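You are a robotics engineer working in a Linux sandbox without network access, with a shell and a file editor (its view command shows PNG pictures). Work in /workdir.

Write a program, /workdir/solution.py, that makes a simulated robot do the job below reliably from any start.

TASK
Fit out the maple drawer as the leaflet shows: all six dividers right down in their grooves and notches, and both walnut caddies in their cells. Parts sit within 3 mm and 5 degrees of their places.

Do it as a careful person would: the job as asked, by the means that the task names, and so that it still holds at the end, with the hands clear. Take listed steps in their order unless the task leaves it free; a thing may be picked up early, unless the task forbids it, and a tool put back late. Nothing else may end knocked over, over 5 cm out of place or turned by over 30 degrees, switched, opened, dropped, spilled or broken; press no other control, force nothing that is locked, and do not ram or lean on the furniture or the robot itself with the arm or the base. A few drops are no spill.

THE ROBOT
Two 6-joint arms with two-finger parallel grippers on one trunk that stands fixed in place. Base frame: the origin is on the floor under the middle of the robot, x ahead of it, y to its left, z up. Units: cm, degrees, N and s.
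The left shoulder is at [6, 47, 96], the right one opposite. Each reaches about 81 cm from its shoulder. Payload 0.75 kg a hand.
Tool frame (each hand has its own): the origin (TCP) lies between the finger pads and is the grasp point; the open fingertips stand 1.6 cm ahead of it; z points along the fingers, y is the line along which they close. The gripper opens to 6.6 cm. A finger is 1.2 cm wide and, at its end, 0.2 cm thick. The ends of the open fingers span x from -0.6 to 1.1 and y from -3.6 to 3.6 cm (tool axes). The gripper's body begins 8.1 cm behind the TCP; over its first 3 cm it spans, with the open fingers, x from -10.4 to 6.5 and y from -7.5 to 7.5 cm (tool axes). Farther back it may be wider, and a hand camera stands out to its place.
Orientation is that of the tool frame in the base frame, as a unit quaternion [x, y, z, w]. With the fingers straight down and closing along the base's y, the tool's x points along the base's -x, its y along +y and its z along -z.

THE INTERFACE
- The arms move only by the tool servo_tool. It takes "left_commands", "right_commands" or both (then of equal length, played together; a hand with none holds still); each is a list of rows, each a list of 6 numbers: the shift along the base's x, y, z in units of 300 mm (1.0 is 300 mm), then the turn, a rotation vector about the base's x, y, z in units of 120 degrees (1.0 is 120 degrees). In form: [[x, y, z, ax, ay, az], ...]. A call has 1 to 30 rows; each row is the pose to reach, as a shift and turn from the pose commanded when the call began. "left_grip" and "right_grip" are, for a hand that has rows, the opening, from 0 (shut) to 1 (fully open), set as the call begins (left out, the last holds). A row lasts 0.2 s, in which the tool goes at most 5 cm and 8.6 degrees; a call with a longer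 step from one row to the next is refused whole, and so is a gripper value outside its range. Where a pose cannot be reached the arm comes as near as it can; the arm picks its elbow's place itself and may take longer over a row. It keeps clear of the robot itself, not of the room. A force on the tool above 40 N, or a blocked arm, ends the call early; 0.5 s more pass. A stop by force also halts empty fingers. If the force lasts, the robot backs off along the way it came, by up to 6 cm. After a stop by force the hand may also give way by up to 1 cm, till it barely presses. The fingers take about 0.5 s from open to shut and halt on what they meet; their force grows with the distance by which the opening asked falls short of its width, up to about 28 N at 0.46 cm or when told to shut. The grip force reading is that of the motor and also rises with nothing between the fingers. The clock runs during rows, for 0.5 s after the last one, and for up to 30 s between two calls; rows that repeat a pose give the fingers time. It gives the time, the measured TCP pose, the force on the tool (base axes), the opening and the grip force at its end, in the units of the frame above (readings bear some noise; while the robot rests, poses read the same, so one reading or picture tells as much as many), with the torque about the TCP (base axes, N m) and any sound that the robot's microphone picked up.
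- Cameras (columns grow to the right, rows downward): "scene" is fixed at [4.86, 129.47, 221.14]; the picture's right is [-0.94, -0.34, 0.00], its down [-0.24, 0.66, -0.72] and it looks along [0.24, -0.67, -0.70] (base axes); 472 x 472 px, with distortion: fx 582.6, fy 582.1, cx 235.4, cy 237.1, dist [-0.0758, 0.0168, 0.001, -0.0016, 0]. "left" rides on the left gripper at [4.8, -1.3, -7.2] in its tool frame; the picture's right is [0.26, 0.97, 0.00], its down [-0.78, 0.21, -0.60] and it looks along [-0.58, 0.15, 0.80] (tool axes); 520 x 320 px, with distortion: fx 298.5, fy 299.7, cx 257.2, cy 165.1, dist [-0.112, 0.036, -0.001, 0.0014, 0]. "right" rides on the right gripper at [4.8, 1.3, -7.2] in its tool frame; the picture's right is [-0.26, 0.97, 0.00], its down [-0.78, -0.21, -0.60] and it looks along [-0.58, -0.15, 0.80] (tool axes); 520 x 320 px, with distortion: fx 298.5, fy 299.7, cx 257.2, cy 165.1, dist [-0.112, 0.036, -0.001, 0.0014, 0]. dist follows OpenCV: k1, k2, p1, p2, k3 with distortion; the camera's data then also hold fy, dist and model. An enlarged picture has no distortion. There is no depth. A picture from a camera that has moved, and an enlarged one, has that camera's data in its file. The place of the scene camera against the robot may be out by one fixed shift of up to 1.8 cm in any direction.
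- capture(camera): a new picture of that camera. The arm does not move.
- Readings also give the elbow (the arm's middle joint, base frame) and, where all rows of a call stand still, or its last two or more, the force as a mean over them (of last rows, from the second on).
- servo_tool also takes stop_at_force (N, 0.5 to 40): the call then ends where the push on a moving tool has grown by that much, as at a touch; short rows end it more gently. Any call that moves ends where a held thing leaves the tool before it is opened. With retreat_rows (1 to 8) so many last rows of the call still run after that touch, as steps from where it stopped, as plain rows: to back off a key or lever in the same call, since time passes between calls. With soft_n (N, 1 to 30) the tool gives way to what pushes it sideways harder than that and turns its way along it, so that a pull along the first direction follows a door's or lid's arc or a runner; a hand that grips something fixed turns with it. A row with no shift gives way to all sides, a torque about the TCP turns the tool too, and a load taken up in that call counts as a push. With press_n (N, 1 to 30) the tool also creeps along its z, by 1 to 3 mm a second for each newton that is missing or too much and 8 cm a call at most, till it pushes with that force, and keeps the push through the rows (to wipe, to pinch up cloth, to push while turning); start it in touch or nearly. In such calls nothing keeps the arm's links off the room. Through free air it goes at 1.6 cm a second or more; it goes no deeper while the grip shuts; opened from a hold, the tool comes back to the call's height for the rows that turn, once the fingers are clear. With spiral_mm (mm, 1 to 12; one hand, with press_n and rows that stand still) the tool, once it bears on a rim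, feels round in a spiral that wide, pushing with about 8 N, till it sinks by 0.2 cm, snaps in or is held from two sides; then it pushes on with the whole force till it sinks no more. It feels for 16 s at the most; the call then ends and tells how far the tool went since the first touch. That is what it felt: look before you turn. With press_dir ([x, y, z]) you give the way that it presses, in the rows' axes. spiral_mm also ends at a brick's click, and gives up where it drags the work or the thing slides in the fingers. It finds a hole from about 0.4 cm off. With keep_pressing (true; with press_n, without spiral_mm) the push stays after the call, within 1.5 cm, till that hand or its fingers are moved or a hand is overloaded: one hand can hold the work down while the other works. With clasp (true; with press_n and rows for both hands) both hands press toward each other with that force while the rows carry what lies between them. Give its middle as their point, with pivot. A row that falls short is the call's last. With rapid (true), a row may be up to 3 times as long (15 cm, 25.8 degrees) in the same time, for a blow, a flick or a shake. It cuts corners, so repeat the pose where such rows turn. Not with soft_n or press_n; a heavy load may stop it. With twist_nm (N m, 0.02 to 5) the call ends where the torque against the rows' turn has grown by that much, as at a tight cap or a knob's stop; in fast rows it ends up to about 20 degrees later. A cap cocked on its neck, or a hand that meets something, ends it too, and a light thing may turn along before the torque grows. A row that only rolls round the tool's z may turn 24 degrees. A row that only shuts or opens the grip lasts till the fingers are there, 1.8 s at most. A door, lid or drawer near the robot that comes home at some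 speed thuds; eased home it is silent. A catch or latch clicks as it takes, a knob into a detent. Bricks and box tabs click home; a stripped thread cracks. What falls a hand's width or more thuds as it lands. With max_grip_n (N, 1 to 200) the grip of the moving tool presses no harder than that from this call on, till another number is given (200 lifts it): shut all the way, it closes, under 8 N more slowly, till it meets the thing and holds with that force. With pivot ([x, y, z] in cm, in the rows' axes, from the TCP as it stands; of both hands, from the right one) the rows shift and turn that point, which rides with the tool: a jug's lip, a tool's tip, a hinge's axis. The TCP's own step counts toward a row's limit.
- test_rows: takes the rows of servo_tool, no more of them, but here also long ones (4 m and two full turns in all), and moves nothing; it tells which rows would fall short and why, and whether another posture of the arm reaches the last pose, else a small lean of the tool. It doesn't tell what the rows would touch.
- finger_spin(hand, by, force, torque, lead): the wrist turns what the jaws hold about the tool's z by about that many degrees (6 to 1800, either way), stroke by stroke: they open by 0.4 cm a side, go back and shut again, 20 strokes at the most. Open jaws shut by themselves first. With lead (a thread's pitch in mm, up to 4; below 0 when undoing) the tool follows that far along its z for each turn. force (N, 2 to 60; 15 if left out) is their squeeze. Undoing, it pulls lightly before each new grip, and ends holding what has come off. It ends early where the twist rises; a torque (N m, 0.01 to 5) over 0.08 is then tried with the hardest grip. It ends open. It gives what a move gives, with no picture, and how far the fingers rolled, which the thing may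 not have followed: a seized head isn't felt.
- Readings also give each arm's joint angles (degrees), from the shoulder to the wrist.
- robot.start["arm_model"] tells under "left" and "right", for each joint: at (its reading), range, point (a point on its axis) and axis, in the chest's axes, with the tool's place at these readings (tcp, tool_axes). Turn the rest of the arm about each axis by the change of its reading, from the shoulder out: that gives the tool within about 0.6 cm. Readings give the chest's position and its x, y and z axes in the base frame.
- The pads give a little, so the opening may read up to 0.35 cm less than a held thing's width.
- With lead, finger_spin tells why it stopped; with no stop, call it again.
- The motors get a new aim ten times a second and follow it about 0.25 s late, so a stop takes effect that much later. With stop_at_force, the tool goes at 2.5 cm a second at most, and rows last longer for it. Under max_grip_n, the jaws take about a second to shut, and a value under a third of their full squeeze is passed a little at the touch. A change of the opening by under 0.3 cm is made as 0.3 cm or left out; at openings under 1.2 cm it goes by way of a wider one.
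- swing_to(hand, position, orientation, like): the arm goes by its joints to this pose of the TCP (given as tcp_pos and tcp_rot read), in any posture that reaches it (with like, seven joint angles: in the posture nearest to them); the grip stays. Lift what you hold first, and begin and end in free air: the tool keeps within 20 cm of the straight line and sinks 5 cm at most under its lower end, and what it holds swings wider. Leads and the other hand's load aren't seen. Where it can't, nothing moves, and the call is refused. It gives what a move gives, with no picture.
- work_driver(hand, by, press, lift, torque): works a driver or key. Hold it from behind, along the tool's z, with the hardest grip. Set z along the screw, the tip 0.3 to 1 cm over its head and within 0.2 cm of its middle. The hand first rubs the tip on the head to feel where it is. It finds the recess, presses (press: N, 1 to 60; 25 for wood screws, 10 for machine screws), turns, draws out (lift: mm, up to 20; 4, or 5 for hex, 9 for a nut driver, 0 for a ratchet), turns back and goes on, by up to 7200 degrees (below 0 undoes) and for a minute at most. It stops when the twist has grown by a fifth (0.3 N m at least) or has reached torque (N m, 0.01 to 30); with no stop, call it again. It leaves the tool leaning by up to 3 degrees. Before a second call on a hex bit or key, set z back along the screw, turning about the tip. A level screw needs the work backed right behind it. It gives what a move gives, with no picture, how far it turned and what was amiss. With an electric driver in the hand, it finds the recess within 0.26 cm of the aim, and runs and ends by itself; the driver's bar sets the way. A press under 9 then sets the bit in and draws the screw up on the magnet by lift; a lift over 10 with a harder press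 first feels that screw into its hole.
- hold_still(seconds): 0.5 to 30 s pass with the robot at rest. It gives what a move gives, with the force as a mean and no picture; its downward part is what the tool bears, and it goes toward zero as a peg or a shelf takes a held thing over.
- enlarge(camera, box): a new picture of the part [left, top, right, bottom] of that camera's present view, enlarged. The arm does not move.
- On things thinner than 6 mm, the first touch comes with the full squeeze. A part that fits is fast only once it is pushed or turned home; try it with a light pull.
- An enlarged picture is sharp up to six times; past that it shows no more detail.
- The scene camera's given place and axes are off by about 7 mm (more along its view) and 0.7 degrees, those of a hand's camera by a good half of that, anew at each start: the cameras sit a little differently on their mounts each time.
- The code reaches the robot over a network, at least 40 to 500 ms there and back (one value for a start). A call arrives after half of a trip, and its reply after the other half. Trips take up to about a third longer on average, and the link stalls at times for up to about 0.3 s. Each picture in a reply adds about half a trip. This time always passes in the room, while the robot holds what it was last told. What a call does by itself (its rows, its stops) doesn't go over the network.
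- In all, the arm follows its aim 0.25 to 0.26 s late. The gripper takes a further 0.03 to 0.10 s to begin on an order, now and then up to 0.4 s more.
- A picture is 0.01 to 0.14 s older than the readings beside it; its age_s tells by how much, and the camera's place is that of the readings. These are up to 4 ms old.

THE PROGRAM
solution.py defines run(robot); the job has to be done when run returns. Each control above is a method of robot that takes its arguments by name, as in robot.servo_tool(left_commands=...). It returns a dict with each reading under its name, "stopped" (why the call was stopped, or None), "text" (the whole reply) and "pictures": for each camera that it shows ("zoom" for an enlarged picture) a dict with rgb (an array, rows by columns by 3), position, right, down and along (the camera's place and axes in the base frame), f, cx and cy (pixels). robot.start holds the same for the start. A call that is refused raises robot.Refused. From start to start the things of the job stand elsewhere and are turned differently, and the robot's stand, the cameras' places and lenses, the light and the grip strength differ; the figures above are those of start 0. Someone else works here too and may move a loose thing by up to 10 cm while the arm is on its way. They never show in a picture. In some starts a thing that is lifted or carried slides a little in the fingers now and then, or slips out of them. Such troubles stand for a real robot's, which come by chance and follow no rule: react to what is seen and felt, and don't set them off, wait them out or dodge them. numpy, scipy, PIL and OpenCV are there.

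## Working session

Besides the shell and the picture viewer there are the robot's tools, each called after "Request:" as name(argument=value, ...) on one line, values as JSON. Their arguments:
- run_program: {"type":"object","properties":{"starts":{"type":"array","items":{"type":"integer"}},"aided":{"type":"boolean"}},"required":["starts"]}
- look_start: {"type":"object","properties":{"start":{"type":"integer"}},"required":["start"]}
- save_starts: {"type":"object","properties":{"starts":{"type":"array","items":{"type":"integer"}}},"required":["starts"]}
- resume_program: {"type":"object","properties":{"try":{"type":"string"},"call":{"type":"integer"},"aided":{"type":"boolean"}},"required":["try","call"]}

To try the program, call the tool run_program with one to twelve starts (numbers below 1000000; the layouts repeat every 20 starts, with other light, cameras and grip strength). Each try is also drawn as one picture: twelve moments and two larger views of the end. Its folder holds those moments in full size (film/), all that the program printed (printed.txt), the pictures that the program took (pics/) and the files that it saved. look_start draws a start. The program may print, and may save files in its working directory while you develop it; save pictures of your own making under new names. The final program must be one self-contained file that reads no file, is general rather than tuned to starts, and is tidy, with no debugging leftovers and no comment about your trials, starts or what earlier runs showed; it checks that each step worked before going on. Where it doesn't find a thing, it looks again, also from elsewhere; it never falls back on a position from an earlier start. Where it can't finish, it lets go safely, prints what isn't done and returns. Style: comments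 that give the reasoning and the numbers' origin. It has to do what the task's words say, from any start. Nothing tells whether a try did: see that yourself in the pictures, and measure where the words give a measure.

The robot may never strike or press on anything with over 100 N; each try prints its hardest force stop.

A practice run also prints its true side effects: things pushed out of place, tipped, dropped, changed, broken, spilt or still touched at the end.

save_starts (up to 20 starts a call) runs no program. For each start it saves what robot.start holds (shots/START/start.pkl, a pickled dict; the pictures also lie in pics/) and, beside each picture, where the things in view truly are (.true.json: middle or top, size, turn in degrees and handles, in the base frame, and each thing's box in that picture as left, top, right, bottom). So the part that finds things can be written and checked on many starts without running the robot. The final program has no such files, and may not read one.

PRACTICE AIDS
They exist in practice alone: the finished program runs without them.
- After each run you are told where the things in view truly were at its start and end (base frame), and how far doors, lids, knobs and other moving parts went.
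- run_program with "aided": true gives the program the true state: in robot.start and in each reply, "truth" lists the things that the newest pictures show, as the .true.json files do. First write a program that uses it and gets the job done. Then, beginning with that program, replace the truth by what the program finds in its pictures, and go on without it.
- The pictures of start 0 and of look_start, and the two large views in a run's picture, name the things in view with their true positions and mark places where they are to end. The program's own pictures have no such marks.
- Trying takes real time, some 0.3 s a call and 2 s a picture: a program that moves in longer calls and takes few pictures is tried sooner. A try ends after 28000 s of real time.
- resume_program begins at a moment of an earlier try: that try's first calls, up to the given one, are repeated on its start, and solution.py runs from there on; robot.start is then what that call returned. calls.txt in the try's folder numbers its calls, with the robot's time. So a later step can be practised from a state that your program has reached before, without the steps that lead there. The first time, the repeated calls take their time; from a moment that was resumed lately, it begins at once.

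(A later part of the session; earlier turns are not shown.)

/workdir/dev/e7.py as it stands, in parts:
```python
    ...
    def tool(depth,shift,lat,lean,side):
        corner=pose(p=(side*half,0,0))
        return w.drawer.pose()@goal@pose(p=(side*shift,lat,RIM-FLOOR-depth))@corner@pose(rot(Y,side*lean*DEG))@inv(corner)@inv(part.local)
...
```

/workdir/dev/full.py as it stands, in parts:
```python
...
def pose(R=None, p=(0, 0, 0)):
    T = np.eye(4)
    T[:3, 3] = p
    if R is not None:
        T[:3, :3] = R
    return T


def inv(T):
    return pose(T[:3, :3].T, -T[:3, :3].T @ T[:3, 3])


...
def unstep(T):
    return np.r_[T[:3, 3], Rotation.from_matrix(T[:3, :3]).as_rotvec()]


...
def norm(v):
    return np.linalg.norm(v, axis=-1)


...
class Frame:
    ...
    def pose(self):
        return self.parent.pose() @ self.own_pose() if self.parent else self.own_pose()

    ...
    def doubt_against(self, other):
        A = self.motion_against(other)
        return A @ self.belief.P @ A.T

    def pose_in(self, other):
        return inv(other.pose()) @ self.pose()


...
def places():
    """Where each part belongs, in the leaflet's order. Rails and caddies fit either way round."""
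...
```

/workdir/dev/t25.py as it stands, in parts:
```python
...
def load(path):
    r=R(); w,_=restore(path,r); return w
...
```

```bash
cd /workdir/dev; cat > t27.py <<'EOF'
from t25 import *
for run,k in (('013_start31',5),('013_start27',6),('013_start37',6),('013_start32',6)):
    w=load(f'../runs/{run}/state_{k}.pkl'); print(run, unstep(w.drawer.pose())*[1,1,1,57,57,57], 'vs board',unstep(w.drawer.local)*[10,10,10,57,57,57])
    for part,goals in list(zip(w.parts,places()))[:k]:
        g=min((unstep(inv(G)@part.pose_in(w.drawer)) for G in goals),key=lambda g:norm(g[3:]))
        print('  ',part.name[:5],g*[10,10,10,57,57,57],np.sqrt(np.diag(part.doubt_against(w.drawer)))*[10,10,10,57,57,57])
    for a in w.arms: print('  ',a.name,np.sqrt(np.diag(a.tool.doubt_against(w.drawer)))*[10,10,10,57,57,57])
EOF
python3 t27.py
```

```text
013_start31 [36.5  -6.87 75.05 -0.03 -0.11  0.03] vs board [ 0.    0.31  0.19 -0.   -0.07  0.07]
   two-n [-0.4  -0.12 -0.24 -0.28  0.11  0.07] [0.03 0.03 0.03 0.04 0.02 0.01]
   four- [-0.31 -0.24 -0.1  -0.02 -0.05  0.04] [0.03 0.03 0.03 0.04 0.01 0.01]
   cross [-0.15 -0.07  0.01 -0.36  0.07 -0.03] [0.07 0.06 0.04 0.08 0.04 0.03]
   cross [-0.94  0.05  0.09 -0.07  0.09 -0.02] [0.09 0.08 0.06 0.1  0.05 0.04]
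   short [-0.02 -0.05  0.16 -0.84  0.81  0.13] [0.15 0.17 0.13 0.23 0.2  0.15]
   left [0.4  0.22 0.74 0.18 0.29 0.18]
   right [0.4  0.2  0.72 0.16 0.29 0.16]
013_start27 [40.22  8.1  75.4   0.03 -0.05  0.72] vs board [-0.16  0.04  0.    0.   -0.08  0.06]
   two-n [-0.39  0.28  0.11  0.39  0.06  0.13] [0.04 0.06 0.06 0.05 0.03 0.03]
   four- [-0.59  0.22 -0.08  0.12  0.03  0.05] [0.02 0.02 0.03 0.03 0.02 0.01]
   cross [-0.07 -0.15  0.15  0.26  0.03 -0.05] [0.05 0.05 0.05 0.05 0.04 0.03]
   cross [ 0.38  0.18  0.17 -0.13  0.04  0.2 ] [0.05 0.04 0.05 0.05 0.03 0.02]
   short [-0.   -1.63  0.21 -0.86  0.81  0.43] [0.14 0.18 0.15 0.2  0.24 0.21]
   short [-0.01  0.37  0.04  0.09  0.18 -0.1 ] [0.13 0.18 0.1  0.22 0.18 0.15]
   left [0.4  0.2  0.7  0.15 0.29 0.14]
   right [0.39 0.19 0.7  0.15 0.29 0.14]
013_start37 [41.01 12.45 76.02  0.05 -0.   -0.21] vs board [ 0.09 -0.03  0.21  0.02 -0.05 -0.01]
   two-n [0.13 0.26 0.12 0.05 0.08 0.03] [0.03 0.03 0.03 0.03 0.02 0.01]
   four- [ 0.26  0.02 -0.12 -0.41  0.08  0.04] [0.02 0.02 0.03 0.03 0.02 0.01]
   cross [ 0.39 -0.23 -0.04 -0.05  0.22  0.1 ] [0.04 0.04 0.05 0.04 0.04 0.02]
   cross [ 0.36 -0.06  0.08 -0.14  0.19 -0.01] [0.05 0.04 0.05 0.05 0.04 0.02]
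   short [ 0.68 -1.07  0.11 -1.32  0.5   0.67] [0.16 0.15 0.18 0.18 0.27 0.19]
   short [-0.29 -0.1   0.24 -0.16  0.45  0.21] [0.13 0.14 0.19 0.17 0.25 0.13]
   left [0.41 0.21 0.7  0.15 0.29 0.14]
   right [0.39 0.2  0.7  0.16 0.29 0.15]
013_start32 [51.62 -2.87 74.87 -0.12 -0.01 -0.78] vs board [-0.01  0.55  0.19 -0.03 -0.08  0.01]
   two-n [ 0.01  0.02  0.06 -0.15  0.01  0.04] [0.03 0.03 0.03 0.03 0.02 0.01]
   four- [-0.08  0.17 -0.16 -0.04 -0.03 -0.  ] [0.03 0.02 0.03 0.03 0.01 0.01]
   cross [ 0.38  0.24  0.36 -0.15  0.05  0.14] [0.04 0.04 0.05 0.04 0.04 0.03]
   cross [ 0.47 -0.21  0.19 -0.4  -0.15  0.29] [0.04 0.04 0.05 0.04 0.04 0.03]
   short [ 0.25 -0.23  0.33  0.11  0.49 -0.02] [0.09 0.12 0.1  0.15 0.13 0.11]
   short [-0.91  0.6   0.76 -0.31  1.35 -0.35] [0.13 0.15 0.19 0.16 0.2  0.16]
   left [0.41 0.21 0.72 0.16 0.29 0.16]
   right [0.39 0.19 0.68 0.14 0.28 0.13]
```

```bash
cd /workdir; ls; ls src dev; wc -l src/*.py; cat dev/build.sh; cat src/p0_head.py src/p1_model.py
```

```text
dev
pics
runs
shots
solution.py
src
start0
dev:
base0.py
build.sh
core.py
crop.py
e1.py
e2.py
e3.py
e4.py
e5.py
e6.py
e7.py
ed.py
fix12.pkl
fix3.pkl
fix6.pkl
full.py
kin0.py
kin1.py
m1.py
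mont.py
plot.py
rec.py
t1.py
t10.py
t11.py
t12.py
t13.py
t14.py
t15.py
t16.py
t17.py
t18.py
t19.py
t2.py
t20.py
t21.py
t22.py
t23.py
t24.py
t25.py
t26.py
t27.py
t3.py
t4.py
t5.py
t6.py
t7.py
t8.py
t9.py
vis0.py

src:
p0_head.py
p1_model.py
p2_filter.py
p3_vision.py
p4_arm.py
p5_room.py
p6_setup.py
p7_plan.py
p8_fit.py
p9_job.py
  101 src/p0_head.py
  117 src/p1_model.py
   85 src/p2_filter.py
  232 src/p3_vision.py
  251 src/p4_arm.py
  247 src/p5_room.py
  109 src/p6_setup.py
   91 src/p7_plan.py
  231 src/p8_fit.py
   43 src/p9_job.py
 1507 total
#!/bin/bash
# usage: build.sh [dev tail files...]; with none, the clean program
cd /workdir; cat src/p*.py > dev/core.py; cat src/p*.py dev/rec.py > dev/full.py
if [ $# = 0 ]; then cat src/p*.py | grep -v '# dbg$' > solution.py; else cat src/p*.py $(for f in "$@"; do echo dev/$f; done) > solution.py; fi
python3 -m py_compile solution.py && rm -rf __pycache__
"""Fit out the maple drawer: six dividers and two caddies, as the leaflet shows.

The arms' readings are off by several degrees, while a groove takes a divider only
within about 2 mm. So the kit itself serves as a calibration target: one Kalman filter
holds the errors of both arms and all cameras and the pose of every part, and each
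picture corrects it by the edges of a model of the kit. One hand carries a part while
the other hand's camera watches it go in.

Units are cm and radians. A pose is a 4 x 4 matrix; a small step of a pose is a
6-vector (shift, rotation vector) in that pose's own axes.
"""
import functools
import itertools

import cv2
import numpy as np
from scipy.spatial.transform import Rotation

DEG = np.pi / 180
X, Y, Z = 0, 1, 2


class Trouble(Exception):
    """A step could not be done; the text says why."""


# ---------------------------------------------------------------- poses

def rot(axis, angle):
    c, s = np.cos(angle), np.sin(angle)
    i, j = (axis + 1) % 3, (axis + 2) % 3
    R = np.eye(3)
    R[i, i] = R[j, j] = c
    R[j, i], R[i, j] = s, -s
    return R


def pose(R=None, p=(0, 0, 0)):
    T = np.eye(4)
    T[:3, 3] = p
    if R is not None:
        T[:3, :3] = R
    return T


def inv(T):
    return pose(T[:3, :3].T, -T[:3, :3].T @ T[:3, 3])


def apply(T, points):
    return np.asarray(points) @ T[:3, :3].T + T[:3, 3]


def moved(T, balls):
    """Balls are rows [x, y, z, radius]."""
    return np.c_[apply(T, balls[:, :3]), balls[:, 3]]


def raised(T, height):
    return pose(p=(0, 0, height)) @ T


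def step(d):
    """The pose that a step leads to."""
    return pose(cv2.Rodrigues(np.array(d[3:], float))[0], d[:3])


def unstep(T):
    return np.r_[T[:3, 3], Rotation.from_matrix(T[:3, :3]).as_rotvec()]


def gap(A, B):
    """Shift and turn from B to A, in the axes in which both are given."""
    return unstep(pose(A[:3, :3] @ B[:3, :3].T, A[:3, 3] - B[:3, 3]))


def skew(p):
    return np.cross(np.eye(3), p)


def adjoint(T):
    """Carries a step in the axes of T over to the axes in which T is given."""
    A = np.zeros((6, 6))
    A[:3, :3] = A[3:, 3:] = T[:3, :3]
    A[:3, 3:] = skew(T[:3, 3]) @ T[:3, :3]
    return A


def spread(shift, degrees):
    """Standard deviations of a step, from one number or three for each half."""
    return np.r_[np.broadcast_to(shift, 3), np.broadcast_to(degrees, 3) * DEG]


def norm(v):
    return np.linalg.norm(v, axis=-1)


def unit(v):
    return v / (norm(v)[..., None] + 1e-12)


# ---------------------------------------------------------------- the kit
# Kit axes: origin under the drawer's middle, x to its back, y to its left. A part's
# origin is under its middle, with x along its length. Sizes are measured on the parts.

TABLE, BOARD = 74.0, 1.2                # the table's height, the board's thickness
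RIM, FLOOR, WALL = 6.4, 0.6, 1.2        # the drawer's rim and floor above the board; its walls
HALF_X, HALF_Y = 13.5, 16.5             # the drawer's outside
SLOT, GROOVE, NOTCH = 0.72, 0.4, 2.6    # width of grooves and notches; their depths
THICK, TALL = 0.6, 5.0                  # a divider's section
BACK_RAIL, FRONT_RAIL = 6.1, -4.1       # x of the grooves in the side walls
INNER, OUTER = 5.1, 10.2                # y of the cross and of the short dividers
SHORT_AT = -7.6                         # x of a short divider's middle
CELL = (9.35, 10.35)                    # middle of the back left cell


class Shape:
    """Boxes [x0, x1, y0, y1, z0, z1] with others cut out of them, and the edges of that."""

    def __init__(self, wood, solid, cut=()):
        self.wood = wood
        every = np.array(list(solid) + list(cut), float).reshape(-1, 3, 2)
        grid = [np.unique(every[:, a].round(4)) for a in range(3)]
        cells = np.meshgrid(*[(g[1:] + g[:-1]) / 2 for g in grid], indexing='ij')
        full = np.zeros(cells[0].shape, bool)
        for k, box in enumerate(every):
            inside = [(c > lo) & (c < hi) for c, (lo, hi) in zip(cells, box)]
            full[np.all(inside, 0)] = k < len(solid)
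        self.boxes = np.array([[[g[i] for g, i in zip(grid, corner)] for corner in box]
                               for box in self._merge(full)])
        self.low, self.high = self.boxes[:, 0].min(0), self.boxes[:, 1].max(0)
        self.corners = np.array(list(itertools.product(*zip(self.low, self.high))))
        self.hulls = [self.corners]     # boxes in which to look for its colour
        # Points 1.2 mm apart along the edges, short of the corners, which are eased.
        points, along, edge = [], [], []
        for k, (a, b) in enumerate(self._creases(full, grid)):
            n = max(1, int((norm(b - a) - 0.4) / 0.12))
            points.append((a + b) / 2 + np.outer(np.arange(n) - (n - 1) / 2, unit(b - a)) * 0.12)
            along += [unit(b - a)] * n
            edge += [k] * n
        self.points, self.along, self.edge = np.concatenate(points), np.array(along), np.array(edge)

    @staticmethod
    def _merge(full):
        """Few large boxes of cells that cover the full ones."""
        left = full.copy()
        while left.any():
            low = np.argwhere(left)[0]
            high = low + 1
            for a in (Z, Y, X):
                grow = np.eye(3, dtype=int)[a]
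                while high[a] < full.shape[a] and full[tuple(map(slice, low, high + grow))].all():
                    high = high + grow
            left[tuple(map(slice, low, high))] = False
            yield low, high

    @staticmethod
    def _creases(full, grid):
        """An edge runs where one or three of the four cells round a grid line are full."""
        for a in range(3):
            b, c = (a + 1) % 3, (a + 2) % 3
            F = np.pad(full.transpose(a, b, c), 1).astype(int)
            code = F[:, :-1, :-1] + 2 * F[:, 1:, :-1] + 4 * F[:, :-1, 1:] + 8 * F[:, 1:, 1:]
            code[~np.isin(code, (1, 2, 4, 8, 7, 11, 13, 14))] = 0
            for j, k in np.argwhere(code.any(0)):
                breaks = np.flatnonzero(np.diff(code[:, j, k]))
                for first, last in zip(breaks, breaks[1:]):
                    if code[last, j, k]:
                        ends = np.zeros((2, 3))
                        ends[:, a], ends[:, b], ends[:, c] = grid[a][[first, last]], grid[b][j], grid[c][k]
                        yield ends


def drawer_shape():
    x, y, h = HALF_X - WALL, HALF_Y - WALL, SLOT / 2
    cut = [[-x, x, -y, y]]
    cut += [[at - h, at + h, -y - GROOVE, y + GROOVE] for at in (BACK_RAIL, FRONT_RAIL)]
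    cut += [[-x - GROOVE, x + GROOVE, at - h, at + h] for at in (-INNER, INNER)]
    cut += [[-x - GROOVE, 0, at - h, at + h] for at in (-OUTER, OUTER)]
    return Shape('maple', [[-HALF_X, HALF_X, -HALF_Y, HALF_Y, 0, RIM]], [c + [FLOOR, RIM] for c in cut])


def divider_shape(length, notches, open_upward):
    across, heights = [-THICK / 2, THICK / 2], [TALL - NOTCH, TALL] if open_upward else [0, NOTCH]
    return Shape('cherry', [[-length / 2, length / 2] + across + [0, TALL]],
                 [[at - SLOT / 2, at + SLOT / 2] + across + heights for at in notches])


def caddy_shape():
    """Its x runs along the raised partition, by which it is held like a divider."""
    shape = Shape('walnut', [[-2.8, 2.8, -4.65, 4.65, 0, 4.6], [-2.4, 2.4, -0.4, 0.4, 0, 5.6]],
                  [[-2.4, 2.4, -4.25, -0.4, 0.4, 4.6], [-2.4, 2.4, 0.4, 4.25, 0.4, 4.6]])
    # The open top counts twice, as the sides are easily taken for shadows.
    shape.hulls = [shape.corners.clip((-9, -9, bottom), (9, 9, 4.6)) for bottom in (0, 4.5)]
    return shape


# The dividers stand along x in racks on the board: kind, y of the rack, x of its blocks.
RACKS = [('two-notch divider', 28.0, 8.5), ('four-notch divider', 22.5, 8.5),
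         ('cross divider', -22.5, 8.5), ('cross divider', -28.0, 8.5),
         ('short divider', -33.5, 2.5), ('short divider', -39.0, 2.5)]


def board_shape():
    blocks = [[sx * x - 0.8, sx * x + 0.8] + sorted([y + sy * 0.35, y + sy * 1.15]) + [0, 1.2]
              for _, y, x in RACKS for sx in (-1, 1) for sy in (-1, 1)]
    return Shape('board', [[-16, 16, -44, 44, -BOARD, 0]] + blocks)


SHAPES = {'board': board_shape(),
          'drawer': drawer_shape(),
          'two-notch divider': divider_shape(31.3, (-INNER, INNER), True),
          'four-notch divider': divider_shape(31.3, (-OUTER, -INNER, INNER, OUTER), True),
          'cross divider': divider_shape(25.3, (FRONT_RAIL, BACK_RAIL), False),
          'short divider': divider_shape(10.1, (FRONT_RAIL - SHORT_AT,), False),
          'caddy': caddy_shape()}
```

```bash
cd /workdir; cat src/p2_filter.py src/p3_vision.py
```

```text
# ---------------------------------------------------------------- what is believed

class Belief:
    """One Kalman filter over all frames: x is a correction on trial, P the covariance."""

    def __init__(self):
        self.frames, self.x, self.P = [], np.zeros(0), np.zeros((0, 0))

    def add(self, frame):
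        self.frames.append(frame)
        self.x, self.P = np.pad(self.x, (0, 6)), np.pad(self.P, (0, 6))
        return slice(len(self.x) - 6, len(self.x))

    def solve(self, H, b):
        """The correction that best suits both the belief and the equations H x = b."""
        return self.P @ np.linalg.solve(np.eye(len(b)) + H @ self.P, b)

    def explain(self, A, change):
        """Add the likeliest correction x with A x = change to the one on trial."""
        self.x += self.P @ A.T @ np.linalg.solve(A @ self.P @ A.T + 1e-9 * np.eye(len(A)), change)

    def accept(self, H):
        """Keep the correction on trial, which rests on the information H."""
        P = np.linalg.solve(np.eye(len(H)) + self.P @ H, self.P)
        self.P = (P + P.T) / 2
        for frame in self.frames:
            frame.settle()
        self.x[:] = 0


class Frame:
    """An uncertain pose that rides on another frame, or on the robot's base."""

    def __init__(self, belief, parent, local, sigma):
        self.belief, self.slot = belief, belief.add(self)
        self.reset(parent, local, sigma)

    def reset(self, parent, local, sigma):
        self.parent, self.local = parent, local
        self.belief.P[self.slot, :] = self.belief.P[:, self.slot] = 0
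        self.loosen(sigma)

    def loosen(self, sigma, about=np.eye(4)):
        """Allow for an unseen step, given in the axes of a pose on this frame."""
        A = adjoint(about) * sigma
        self.belief.P[self.slot, self.slot] += A @ A.T

    def settle(self):
        self.local = self.own_pose()

    def own_pose(self):
        return self.local @ step(self.belief.x[self.slot])

    def own_motion(self):
        return np.eye(6)

    def pose(self):
        return self.parent.pose() @ self.own_pose() if self.parent else self.own_pose()

    def motion(self):
        """How the correction x moves this frame, as a step in the base's axes."""
        J = self.parent.motion() if self.parent else np.zeros((6, len(self.belief.x)))
        J[:, self.slot] += adjoint(self.pose()) @ self.own_motion()
        return J

    def motion_against(self, other):
        """The same as seen from another frame, as a step in this frame's axes."""
        return adjoint(inv(self.pose())) @ (self.motion() - other.motion())

    def doubt_against(self, other):
        A = self.motion_against(other)
        return A @ self.belief.P @ A.T

    def pose_in(self, other):
        return inv(other.pose()) @ self.pose()


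class Body(Frame):
    """A thing of the kit."""

    def __init__(self, belief, name, parent, local, sigma):
        super().__init__(belief, parent, local, sigma)
        self.name, self.shape = name, SHAPES[name]


# ---------------------------------------------------------------- pictures

# How each wood looks on top and on its sides: log brightness against maple, log of red
# over green. Only the direction of the change across an edge is used.
LOOKS = {'maple': [(0.0, 0.17), (-0.35, 0.2)], 'cherry': [(-0.55, 0.55), (-0.9, 0.68)],
         'walnut': [(-0.9, 0.3), (-1.5, 0.35)], 'board': [(-0.35, 0.12), (-0.6, 0.15)]}
BACKGROUND = [(-0.3, 0.15)] * 2


def grown(mask, pixels):
    return cv2.dilate(mask.astype(np.uint8), np.ones((2 * pixels + 1,) * 2, np.uint8)) > 0


class View:
    """A pinhole camera that rides on a frame, with the pixels that the robot hides."""

    def __init__(self, frame, mount, f, centre, size):
        self.frame, self.mount, self.f, self.centre = frame, mount, f, np.array(centre)
        self.size = np.array(size)
        self.hidden = np.zeros(size[::-1], bool)
        self.refresh()

    def refresh(self):
        self.T = self.frame.pose() @ self.mount

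    def pin(self, frame):
        """Tie the view to a frame that stays, as its camera moves on."""
        self.frame, self.mount = frame, inv(frame.pose()) @ self.T
        return self

    def project(self, points):
        C = apply(inv(self.T), points)
        return C[..., :2] / np.maximum(C[..., 2:], 0.1) * self.f + self.centre, C[..., 2]

    def pixel_size(self, point):
        return norm(point - self.T[:3, 3]) / self.f

    def rays(self, pixels):
        return np.c_[(pixels - self.centre) / self.f, np.ones(len(pixels))] @ self.T[:3, :3].T

    def outline(self, points):
        """The pixels that the hull of these points covers."""
        mask = np.zeros(self.hidden.shape, np.uint8)
        cv2.fillConvexPoly(mask, cv2.convexHull(self.project(points)[0].round().astype(np.int32)), 1)
        return mask > 0

    def discs(self, balls, extra=0.0):
        """The pixels that balls [x, y, z, radius] cover."""
        mask = np.zeros(self.hidden.shape, np.uint8)
        for pixel, depth, radius in zip(*self.project(balls[:, :3]), balls[:, 3] + extra):
            if depth > radius:
                cv2.circle(mask, tuple(map(int, pixel)), int(1.15 * self.f * radius / depth), 1, -1)
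        return mask > 0

    def develop(self, rgb):
        """Take a picture in and sort its pixels by colour. The light differs, so colours
        are taken against the pale wood that fills most of any picture of the table."""
        self.rgb = cv2.GaussianBlur(rgb.astype(np.float32), (0, 0), 0.7)
        log = np.log(self.rgb + 4)
        light, red, yellow = log.mean(2), log[..., 0] - log[..., 1], log[..., 1] - log[..., 2]
        wood = (light >= np.percentile(light, 55)) & (abs(yellow - 0.3) < 0.2) & (abs(red - 0.13) < 0.15)
        wood |= not wood.any()
        light, red, yellow = (a - np.median(a[wood]) for a in (light, red, yellow))
        tint = red + 0.12 * light       # wood grows redder in the shade; this takes that out
        self.colours = {'cherry': np.clip((tint - 0.11) / 0.1, 0, 1) * (yellow > -0.15),
                        'walnut': np.clip(np.min([-0.45 - light, 4 * (red - yellow - 0.04), 5 * (0.15 - tint),
                                                  4 * (red + 0.08), 4 * (yellow + 0.32)], 0) / 0.25, 0, 1)}
        grey = ((light < -0.45) & (red < 0.03) & (yellow < -0.06)).astype(np.uint8)
        self.grey = cv2.morphologyEx(grey, cv2.MORPH_OPEN, np.ones((3, 3), np.uint8)) > 0


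def cast(bodies, origin, rays):
    """For each ray the distance (in lengths of the ray), body and normal that it first meets."""
    every = np.arange(len(rays))
    far, which, normal = np.full(len(rays), 1e3), np.full(len(rays), -1), np.zeros((len(rays), 3))
    for k, body in enumerate(bodies):
        T = body.pose()
        local = rays @ T[:3, :3] + 1e-9
        t = (body.shape.boxes[:, :, None] - apply(inv(T), origin)) / local
        entry = t.min(1)
        near = entry.max(2)
        near[(near > t.max(1).min(2)) | (near < 0)] = np.inf
        box = near.argmin(0)
        hit = near[box, every] < far
        axis = entry[box, every].argmax(1)
        far[hit], which[hit] = near[box, every][hit], k
        normal[hit] = (T[:3, :3].T[axis] * -np.sign(local[every, axis])[:, None])[hit]
    return far, which, normal


class Edges:
    """Points on the edges of the wanted bodies that a view should show, some pixels apart."""

    def __init__(self, view, bodies, wanted, spacing=6):
        view.refresh()
        found = [self._points(view, body, spacing) for body in wanted]
        self.owner = np.repeat(np.arange(len(wanted)), [len(f[0]) for f in found])
        self.pixel, self.depth, self.across, self.slope, self.edge = map(np.concatenate, zip(*found))
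        self.edge = self.edge * len(wanted) + self.owner
        self._keep(cast(bodies, view.T[:3, 3], view.rays(self.pixel))[0] > self.depth - 0.06)

    def _keep(self, which):
        for name, values in vars(self).items():
            setattr(self, name, values[which])

    @staticmethod
    def _points(view, body, spacing):
        T, shape = body.pose(), body.shape
        pixel, depth = view.project(apply(T, shape.points))
        inside = (depth > 1.5) & (pixel > 3).all(1) & (pixel < view.size - 4).all(1)
        advance = np.minimum(norm(np.diff(pixel, axis=0, prepend=pixel[:1])), spacing)
        advance[np.diff(shape.edge, prepend=-1) != 0] = spacing
        keep = np.flatnonzero(inside & (np.diff(np.cumsum(advance) // spacing, prepend=-1) > 0))
        keep = keep[~view.hidden[tuple(pixel[keep].round().astype(int).T[::-1])]]
        points, pixel, depth = shape.points[keep], pixel[keep], depth[keep]
        along = unit(view.project(apply(T, points + 0.01 * shape.along[keep]))[0] - pixel)
        across = along[:, ::-1] * [-1, 1]
        # Pixels that the edge moves across itself for each component of a step of the body.
        inward = -(across * (pixel - view.centre)).sum(1) / view.f
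        push = np.c_[across, inward] * (view.f / depth)[:, None] @ view.T[:3, :3].T @ T[:3, :3]
        return pixel, depth, across, np.c_[push, np.cross(points, push)], shape.edge[keep]

    def expect(self, view, bodies):
        """Work out how the look should change across each edge, and drop the flush ones."""
        looks = np.array([LOOKS[body.shape.wood] for body in bodies] + [BACKGROUND])
        sides = []
        for sign in (-1, 1):
            rays = view.rays(self.pixel + 1.3 * sign * self.across)
            far, which, normal = cast(bodies, view.T[:3, 3], rays)
            sides.append((looks[which, (normal[:, Z] < 0.7) * 1], which, normal, rays * far[:, None]))
        (look0, which0, normal0, hit0), (look1, which1, normal1, hit1) = sides
        parallel = (which0 == which1) & ((normal0 * normal1).sum(1) > 0.9)
        rise = ((hit1 - hit0) * normal0).sum(1)
        self.change = look1 - look0
        self.change[:, 0] += 0.6 * np.sign(rise) * (parallel & (abs(rise) < 0.6))   # grooves are dark
        self._keep(~parallel | (abs(rise) > 0.1))

    def measure(self, view, reach):
        """Offsets and strengths of the three best steps in the picture across each edge."""
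        offsets = np.arange(-reach - 2, reach + 2.1, 0.5)
        along = self.across[:, None, None, ::-1] * [1, -1] * np.array([[-2], [0], [2]])
        grid = self.pixel[:, None, None] + self.across[:, None, None] * offsets[:, None, None] + along
        u, v = grid.reshape(len(grid), -1, 2).astype(np.float32).transpose(2, 0, 1)
        colour = cv2.remap(view.rgb, u, v, cv2.INTER_CUBIC, borderMode=cv2.BORDER_REPLICATE)
        colour = colour.reshape(len(grid), -1, 3, 3).mean(2)
        hidden = cv2.remap(view.hidden.astype(np.uint8), u, v, cv2.INTER_NEAREST, borderValue=1)
        hidden = hidden.reshape(len(grid), -1, 3).any(2)[:, 2:-2]
        rise = colour[:, 2:] - colour[:, :-2]
        ratio = rise / (cv2.blur(colour, (13, 1))[:, 1:-1] + 15)
        seen = np.stack([ratio.mean(2), 2 * (ratio[..., 0] - ratio[..., 1])], 2)
        expected = self.change * [1, 2]
        self.plain = norm(expected) > 0.5       # otherwise the change may go either way
        score = np.where(self.plain[:, None], (seen * unit(expected)[:, None]).sum(2), norm(seen))
        peak = score[:, 1:-1]
        peak = peak * ((peak > score[:, :-2]) & (peak >= score[:, 2:]) & (peak > 0.025) & ~hidden)
        i, j = np.arange(len(grid))[:, None], np.argsort(-peak, 1)[:, :3]
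        a, b, c = (norm(rise)[i, j + k] for k in range(3))
        fine = np.clip(0.25 * (a - c) / np.minimum(a - 2 * b + c, -1e-6), -0.75, 0.75)
        return offsets[j + 2] + fine, peak[i, j]

    def precision(self, view):
        """Weight of each point: 0.5 px of noise of its own, and an error that it shares
        with its whole edge, 0.25 px from blur and 0.15 mm from the model."""
        _, edge, count = np.unique(self.edge, return_inverse=True, return_counts=True)
        return 1 / (0.5 ** 2 + count[edge] / 2 * (0.25 ** 2 + (0.015 * view.f / self.depth) ** 2))


def fit_edges(belief, view, bodies, wanted):
    """Put the correction on trial that lays the model's edges on the picture's. Gives its
    information and, for each body, the share and the number of its plain edge points found."""
    for reach in (10, 5, 2.5):
        edges = Edges(view, bodies, wanted)
        edges.expect(view, bodies)
        if len(edges.owner) < 10:
            return np.zeros_like(belief.P), {body: (0.0, 0) for body in wanted}
        offsets, strengths = edges.measure(view, reach)
        J = np.zeros((len(offsets), len(belief.x)))
        for k, body in enumerate(wanted):
            J[edges.owner == k] = edges.slope[edges.owner == k] @ body.motion_against(view.frame)
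        window = np.minimum(reach, 2 + 3 * np.sqrt(abs((J @ belief.P * J).sum(1))))
        offsets, precision = offsets + (J @ belief.x)[:, None], edges.precision(view)
        for narrowing in 0.75 ** np.arange(7):
            width = np.maximum(0.9, 0.75 * window * narrowing)
            miss = (offsets - (J @ belief.x)[:, None]) / width[:, None]
            weights = np.minimum(strengths / 0.12, 1) * np.exp(-0.5 * miss ** 2)
            weights /= weights.sum(1, keepdims=True) + 0.15      # the rest: no edge is the right one
            trust = J.T * (precision * (0.9 / width))
            H = trust * weights.sum(1) @ J
            belief.x = belief.solve(H, trust @ (weights * offsets).sum(1))
    view.refresh()
    view.edges, view.weights = edges, weights.sum(1)
    found = [weights.sum(1)[edges.plain & (edges.owner == k)] for k in range(len(wanted))]
    return H, {body: (w.sum() / max(len(w), 1), len(w)) for body, w in zip(wanted, found)}


BOX_EDGES = np.array([(i, i | bit) for i in range(8) for bit in (1, 2, 4) if not i & bit])


def covered(view, sums, corners):
    """Sum of a map over the outline of each of many boxes; sums runs along the map's rows."""
    pixel = view.project(corners)[0].astype(np.float32)
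    top, bottom = (np.clip(a, 0, view.size[1] - 1) for a in (pixel[..., 1].min(1), pixel[..., 1].max(1)))
    rows = top[:, None] + np.outer(bottom - top, np.arange(0.5, 20, dtype=np.float32) / 20)
    a, b = pixel[:, None, BOX_EDGES[:, 0]], pixel[:, None, BOX_EDGES[:, 1]]
    t = (rows[..., None] - a[..., 1]) / (b[..., 1] - a[..., 1] + 1e-4)
    column, crosses = a[..., 0] + t * (b[..., 0] - a[..., 0]), (t >= 0) & (t <= 1)
    left, right = np.where(crosses, column, 1e4).min(2), np.where(crosses, column, -1).max(2)
    left, right = (np.clip(c + 0.5, 0, view.size[0]).astype(int) for c in (np.minimum(left, right), right))
    rows = rows.round().astype(int)
    return (sums[rows, right] - sums[rows, left]).mean(1) * (bottom - top)


def search(looks, T, boxes, doubt, tries):
    """The step of the pose T, drawn from the covariance doubt, that lays the boxes riding on
    it on most evidence in the looks (view, evidence); and that evidence, in cm2 at T. The best
    draws are varied less and less."""
    rng = np.random.default_rng(0)
    looks = [(view, np.pad(np.cumsum(evidence, 1), ((0, 0), (1, 0))) * view.pixel_size(T[:3, 3]) ** 2)
             for view, evidence in looks]
    values, vectors = np.linalg.eigh(doubt)
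    root = vectors * np.sqrt(abs(values))
    draws = np.r_[np.zeros((1, 6)), 1.3 * rng.normal(size=(tries, 6))]
    for width in (0.5, 0.3, 0.2, 0.12, 0.07, 0.04, 0.02, 0):
        steps = draws @ root.T
        R = Rotation.from_rotvec(steps[:, 3:]).as_matrix()
        score = sum(covered(view, sums, apply(T, corners @ R.transpose(0, 2, 1) + steps[:, None, :3]))
                    for corners in boxes for view, sums in looks)
        best = np.argsort(0.002 * abs(score.max()) * (draws ** 2).sum(1) - score)[:25]
        draws = np.r_[draws[best], np.repeat(draws[best], 16, 0) + width * rng.normal(size=(400, 6))]
    return steps[best[0]], score[best[0]]
```

```bash
cd /workdir; cat src/p4_arm.py
```

```text
# ---------------------------------------------------------------- the arms

JOINTS = [0, 1, 3, 4, 5, 6]             # the readings list a third joint that never moves
DOWN = np.diag([-1.0, 1.0, -1.0])       # fingers down, closing along y
OPEN = 6.6

# Outline of the open +y finger as its camera sees it, in tool axes: upper edge, the tip's
# two corners, lower edge. Triangulated from the two hand cameras.
FINGER = np.array([[1.69, 4.82, -2.0], [0.95, 3.33, 1.6], [-0.03, 3.28, 1.48], [-1.23, 3.6, -2.0]])


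def finger_balls(opening):
    """Balls [x, y, z, radius] in tool axes that fill the fingers; they taper as FINGER does."""
    balls = []
    for back in (0.3, 1.0, 1.9, 3.0, 4.4, 6.2, 8.2):
        radius = max(0.3, 0.1 + 0.21 * back)
        for x in (-0.05 - 0.33 * back + radius, 0.95 + 0.2 * back - radius):
            balls += [[x, side * (opening / 2 + radius), 1.6 - back, radius] for side in (-1, 1)]
    return np.array(balls)


# The rest of the hand, as the other hand's camera shows it: the fingers' rail, the housing
# and its bracket, the camera on either side, motor and wrist.
HAND_BALLS = np.array([[0.6, y, -10.0, 2.6] for y in (-5, 0, 5)] + [[-8.0, 0, -10.8, 3.2], [-4.0, 0, -12.0, 2.5]]
                      + [[5.3, y, -8.3, 1.5] for y in (-1.3, 1.3)] + [[0, 0, -14.5, 3.5], [0, 0, -20.0, 4.0]])


class Linkage(Frame):
    """An arm's six joints from the shoulder on. What is uncertain is each joint's zero."""

    def __init__(self, belief, parent, model):
        super().__init__(belief, parent, None, np.full(6, 3 * DEG))
        points = np.array(model['point'])
        self.side = np.sign(model['axis'][0][Z])      # the left arm counts three joints backward
        self.lengths = norm(np.diff([points[1], points[3], points[5], model['tcp']], axis=0))
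        upper = rot(Z, -self.side * model['at'][0] * DEG) @ (points[3] - points[1])
        self.crank = np.arctan2(upper[X], upper[Z]) - model['at'][1] * DEG     # the elbow is set off
        self.limits = np.array(model['range'])[JOINTS] * DEG
        self.q, self.zeros = np.zeros(6), np.zeros(6)

    def forward(self, q):
        """The tool's pose, and the axis of each joint and a point on it."""
        A = rot(Z, self.side * q[0])
        B = A @ rot(Y, q[1] + q[2] - np.pi / 2)
        C = B @ rot(X, self.side * q[3]) @ rot(Y, q[4])
        elbow = A @ rot(Y, q[1] + self.crank)[:, Z] * self.lengths[0]
        wrist = elbow + B[:, X] * self.lengths[1]
        T = pose(C @ rot(X, self.side * q[5]) @ rot(Y, np.pi / 2), wrist + C[:, X] * self.lengths[2])
        axes = np.array([self.side * A[:, Z], A[:, Y], A[:, Y], self.side * B[:, X], C[:, Y], self.side * C[:, X]])
        return T, axes, np.array([np.zeros(3), np.zeros(3), elbow, wrist, wrist, wrist])

    def backward(self, T):
        """Joint angles, elbow up, that put the tool at T; None where it is too far."""
        (a, b, c), R = self.lengths, T[:3, :3]
        wrist = T[:3, 3] - R[:, Z] * c
        far = norm(wrist)
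        if not 15 < far < a + b:
            return None
        heading = np.arctan2(wrist[Y], wrist[X])
        lean = np.arccos(wrist[Z] / far) - np.arccos((a * a + far * far - b * b) / (2 * a * far))
        bend = np.arccos((far * far - a * a - b * b) / (2 * a * b))
        M = (rot(Z, heading) @ rot(Y, lean + bend - np.pi / 2)).T @ R @ rot(Y, -np.pi / 2)
        return np.array([self.side * heading, lean - self.crank, bend + self.crank,
                         self.side * np.arctan2(M[1, 0], -M[2, 0]), np.arccos(np.clip(M[0, 0], -1, 1)),
                         self.side * np.arctan2(M[0, 1], M[0, 2])])

    def rates(self, q):
        """Shift and turn of the tool, in the shoulder's axes, for each joint's turn."""
        T, axes, points = self.forward(q)
        return np.c_[np.cross(axes, T[:3, 3] - points), axes].T

    def true_angles(self):
        return self.q + self.zeros + self.belief.x[self.slot]

    def settle(self):
        self.zeros = self.zeros + self.belief.x[self.slot]

    def own_pose(self):
        return self.forward(self.true_angles())[0]

    def own_motion(self):
        return adjoint(pose(self.own_pose()[:3, :3].T)) @ self.rates(self.true_angles())


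class Arm:
    """One arm, moved by its joints: rows are the poses of chosen joint angles, so that none
    can be out of reach. Angles q are those that the motors read."""

    WANDER = spread(0.04, 0.06)     # what the calibration leaves unexplained, anew in each posture

    def __init__(self, robot, name, belief, arms):
        self.robot, self.name, self.belief, self.arms = robot, name, belief, arms
        model, picture = robot.start['arm_model'][name], robot.start['pictures'][name]
        self.shoulder = np.array(model['point'][1]) + np.round(robot.start['chest position'], 1)
        self.base = Frame(belief, None, pose(p=self.shoulder), spread(0.6, (0.6, 0.6, 0.3)))
        self.links = Linkage(belief, self.base, model)
        self.wrist = Frame(belief, self.links, pose(), spread(0.5, 0.4))
        self.hand = Frame(belief, self.wrist, pose(), self.WANDER)      # carries the camera
        self.tool = Frame(belief, self.hand, pose(), spread((0.04, 0.03, 0.08), 0.3))
        self.held = None
        self.lags = np.zeros((2, 6))
        self.read(robot.start)
        self.mount = inv(pose(p=self.shoulder) @ self.links.forward(self.q)[0]) @ camera_pose(picture)
        self.goal = self.aim = None     # the angles last wanted, and those commanded for them

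    @property
    def q(self):
        return self.links.q

    def read(self, reply):
        """Take in the readings. They are rounded, so tool pose and elbow sharpen the angles."""
        value = lambda key: np.array(reply[f'{self.name}_{key}'], float)
        q = value('joint angles')[JOINTS] * DEG
        T, axes, points = self.links.forward(q)
        told = pose(Rotation.from_quat(value('tcp_rot')).as_matrix(), value('tcp_pos') - self.shoulder)
        elbow_rates = np.cross(axes, points[2] - points).T * (np.arange(6) < 2)
        weights = 1 / np.repeat([0.015, 0.001, 0.015, 0.0006, 0.0006], 3)     # noise of each kind
        A = np.r_[self.links.rates(q), elbow_rates, np.eye(6)] * weights[:, None]
        b = np.r_[gap(told, T), value('elbow') - self.shoulder - points[2], np.zeros(6)] * weights
        self.opening = float(value('opening'))
        self.arrive(q + np.linalg.lstsq(A, b, rcond=None)[0])

    def read_camera(self, picture):
        """A picture comes without readings, but the joints creep; its camera's place tells how far."""
        told = pose(p=-self.shoulder) @ camera_pose(picture) @ inv(self.mount)
        self.arrive(self.q + np.linalg.solve(self.links.rates(self.q), gap(told, self.links.forward(self.q)[0])))

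    def arrive(self, q):
        kept = np.exp(-norm(q - self.q) / (40 * DEG))
        self.belief.P[self.hand.slot, :] *= kept
        self.belief.P[:, self.hand.slot] *= kept
        self.hand.loosen(self.WANDER * np.sqrt(1 - kept ** 2))
        self.hand.local = step(kept * unstep(self.hand.local))
        self.links.q = q

    # Where things are for given angles, and the other way round.

    def tip(self):
        return self.wrist.local @ self.hand.local @ self.tool.local

    def tool_at(self, q):
        return self.base.local @ self.links.forward(q + self.links.zeros)[0] @ self.tip()

    def angles_for(self, T, margin=6 * DEG):
        """Angles that truly put the tool at T. None near a joint's limit, or where elbow or
        wrist are so straight that the robot might take the other way round them."""
        true = self.links.backward(inv(self.base.local) @ T @ inv(self.tip()))
        if true is None:
            return None
        q = true - self.links.zeros
        free = (q > self.links.limits[:, 0] + margin) & (q < self.links.limits[:, 1] - margin)
        bend = min(min(q[2], true[2]) - self.links.crank - 3 * DEG, q[4], true[4])
        return q if free.all() and bend > 3 * DEG + 2 * margin else None

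    def balls(self, q=None, opening=None):
        """Balls [x, y, z, radius] that fill fingers, hand and arm."""
        q = self.q if q is None else q
        balls = moved(self.tool_at(q), np.r_[finger_balls(self.opening if opening is None else opening), HAND_BALLS])
        shoulder, elbow, wrist = apply(self.base.local, self.links.forward(q + self.links.zeros)[2][1:4])
        links = np.r_[np.linspace(shoulder, elbow, 6)[2:], np.linspace(elbow, wrist, 8)[1:-1]]
        return np.r_[balls, np.c_[links, np.full(len(links), 4.5)]]

    # Moving.

    def lag(self, q, way):
        """How far the command must lead the angles q, for joints that turn up (+1), down (-1)
        or not at all (0): the sag under the arm's weight, plus the friction, which grows with
        that load. The figures are this type of arm's means; self.lags learns the rest."""
        T, axes, points = self.links.forward(q)
        elbow, wrist = points[2], points[3]
        load = np.zeros(6)      # N m, from the links' masses in kg and the joints that bear them
        for mass, centre, n in ((0.8, 0.7 * elbow, 2), (0.75, (elbow + wrist) / 2, 3),
                                (0.9, 0.6 * wrist + 0.4 * T[:3, 3], 5)):
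            load[:n] += (axes * np.cross(centre - points, [0, 0, -0.0981 * mass])).sum(1)[:n]
        sag = np.array([0, -0.15 - 0.13 * load[1], -0.6, -load[3], -0.08, 0]) * DEG
        friction = np.array([0.26, 0.15 + 0.08 * load[1], 0.34, 0.12, 0.14, 0.22]) * DEG
        return sag + self.lags[0] + way * (friction + self.lags[1])

    def aim_at(self, q):
        """Command the angles outright. Rows count from the commanded pose, which no reading
        tells, so it is set like this at first and after any stop."""
        self.goal, self.aim = q, q + self.lag(q, 0)
        T = self.links.forward(self.aim)[0]
        reply = self.robot.swing_to(hand=self.name, position=(T[:3, 3] + self.shoulder).tolist(),
                                    orientation=Rotation.from_matrix(T[:3, :3]).as_quat().tolist(),
                                    like=np.insert(q / DEG, 2, 0).tolist())
        for arm in self.arms:
            arm.read(reply)

    def send(self, aims, **options):
        """Play commanded angles as rows; False if the robot stopped early. Twenty rows of
        8 degrees stay under the half turn that a rotation vector can tell."""
        scale = np.repeat([30, 120 * DEG], 3)
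        for first in range(0, len(aims), 20):
            batch, T = aims[first:first + 20], self.links.forward(self.aim)[0]
            rows = [(gap(self.links.forward(aim)[0], T) / scale).tolist() for aim in batch]
            reply = self.robot.servo_tool(**{f'{self.name}_commands': rows}, **options)
            self.aim = batch[-1]
            for arm in self.arms:
                arm.read(reply)
            if reply['stopped']:
                print(f"The {self.name} arm stopped: {reply['stopped']}")
                self.aim_at(self.q)
                return False
        return True

    def travel(self, route):
        """Go through the angles of a route, at up to 4.5 cm and 8 degrees a row."""
        corners = [self.aim] + [q + self.lag(q, 0) for q in route]
        fine = np.concatenate([np.linspace(a, b, 24, endpoint=False) for a, b in zip(corners, corners[1:])]
                              + [corners[-1:]])
        poses = [self.links.forward(aim)[0] for aim in fine]
        steps = np.array([gap(b, a) for a, b in zip(poses, poses[1:])])
        rows = np.r_[0, np.cumsum(np.maximum(norm(steps[:, :3]) / 4.5, norm(steps[:, 3:]) / (7.8 * DEG)) + 1e-9)]
        pace = np.r_[0.3, 0.7, np.ones(int(rows[-1])), 0.6, 0.3, 0.1, 0]      # ease in and out
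        marks = np.cumsum(pace) / pace.sum() * rows[-1]
        self.goal = route[-1]
        return self.send(np.array([np.interp(marks, rows, column) for column in fine.T]).T)

    def line(self, B, pace=0.3, free=True, **options):
        """Take the tool straight to B, pace cm a row, leading each joint by its lag. Where it
        ends in free air, what is left over improves the lags; only in part, since the joints
        stick and slip by some 0.15 degrees at random. False if the robot stopped early."""
        A = self.tool_at(self.goal)
        whole = unstep(inv(A) @ B)
        count = int(max(norm(whole[:3]), 12 * norm(whole[3:])) / pace) + 2
        aims, way, last = [self.aim], np.zeros(6), self.q
        for share in np.linspace(0, 1, count + 1)[1:]:
            q = self.angles_for(A @ step(share * whole), 2 * DEG)
            if q is None:
                raise Trouble(f'the {self.name} arm does not reach')
            moves = abs(q - last) > 0.04 * DEG
            way, last = np.where(moves, np.sign(q - last), way), np.where(moves, q, last)
            aims.append(np.where(way != 0, q + self.lag(q, way), aims[-1]))
        self.goal = q
        arrived = self.send(aims[1:] + aims[-1:] * 2 + [q + self.lag(q, 0)], **options)   # led on, they would creep
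        if arrived and free:
            left = np.clip(q - self.q, -0.5 * DEG, 0.5 * DEG) * abs(way)
            self.lags += [0.25 * left, 0.08 * way * left]
        return arrived

    def grip(self, opening):
        """Open or shut the fingers, without moving."""
        self.send([self.aim] * 3, **{f'{self.name}_grip': min(opening / OPEN, 1.0)})


def camera_pose(picture):
    axes = np.array([picture['right'], picture['down'], picture['along']]).T
    return pose(Rotation.from_matrix(axes).as_matrix(), picture['position'])
```

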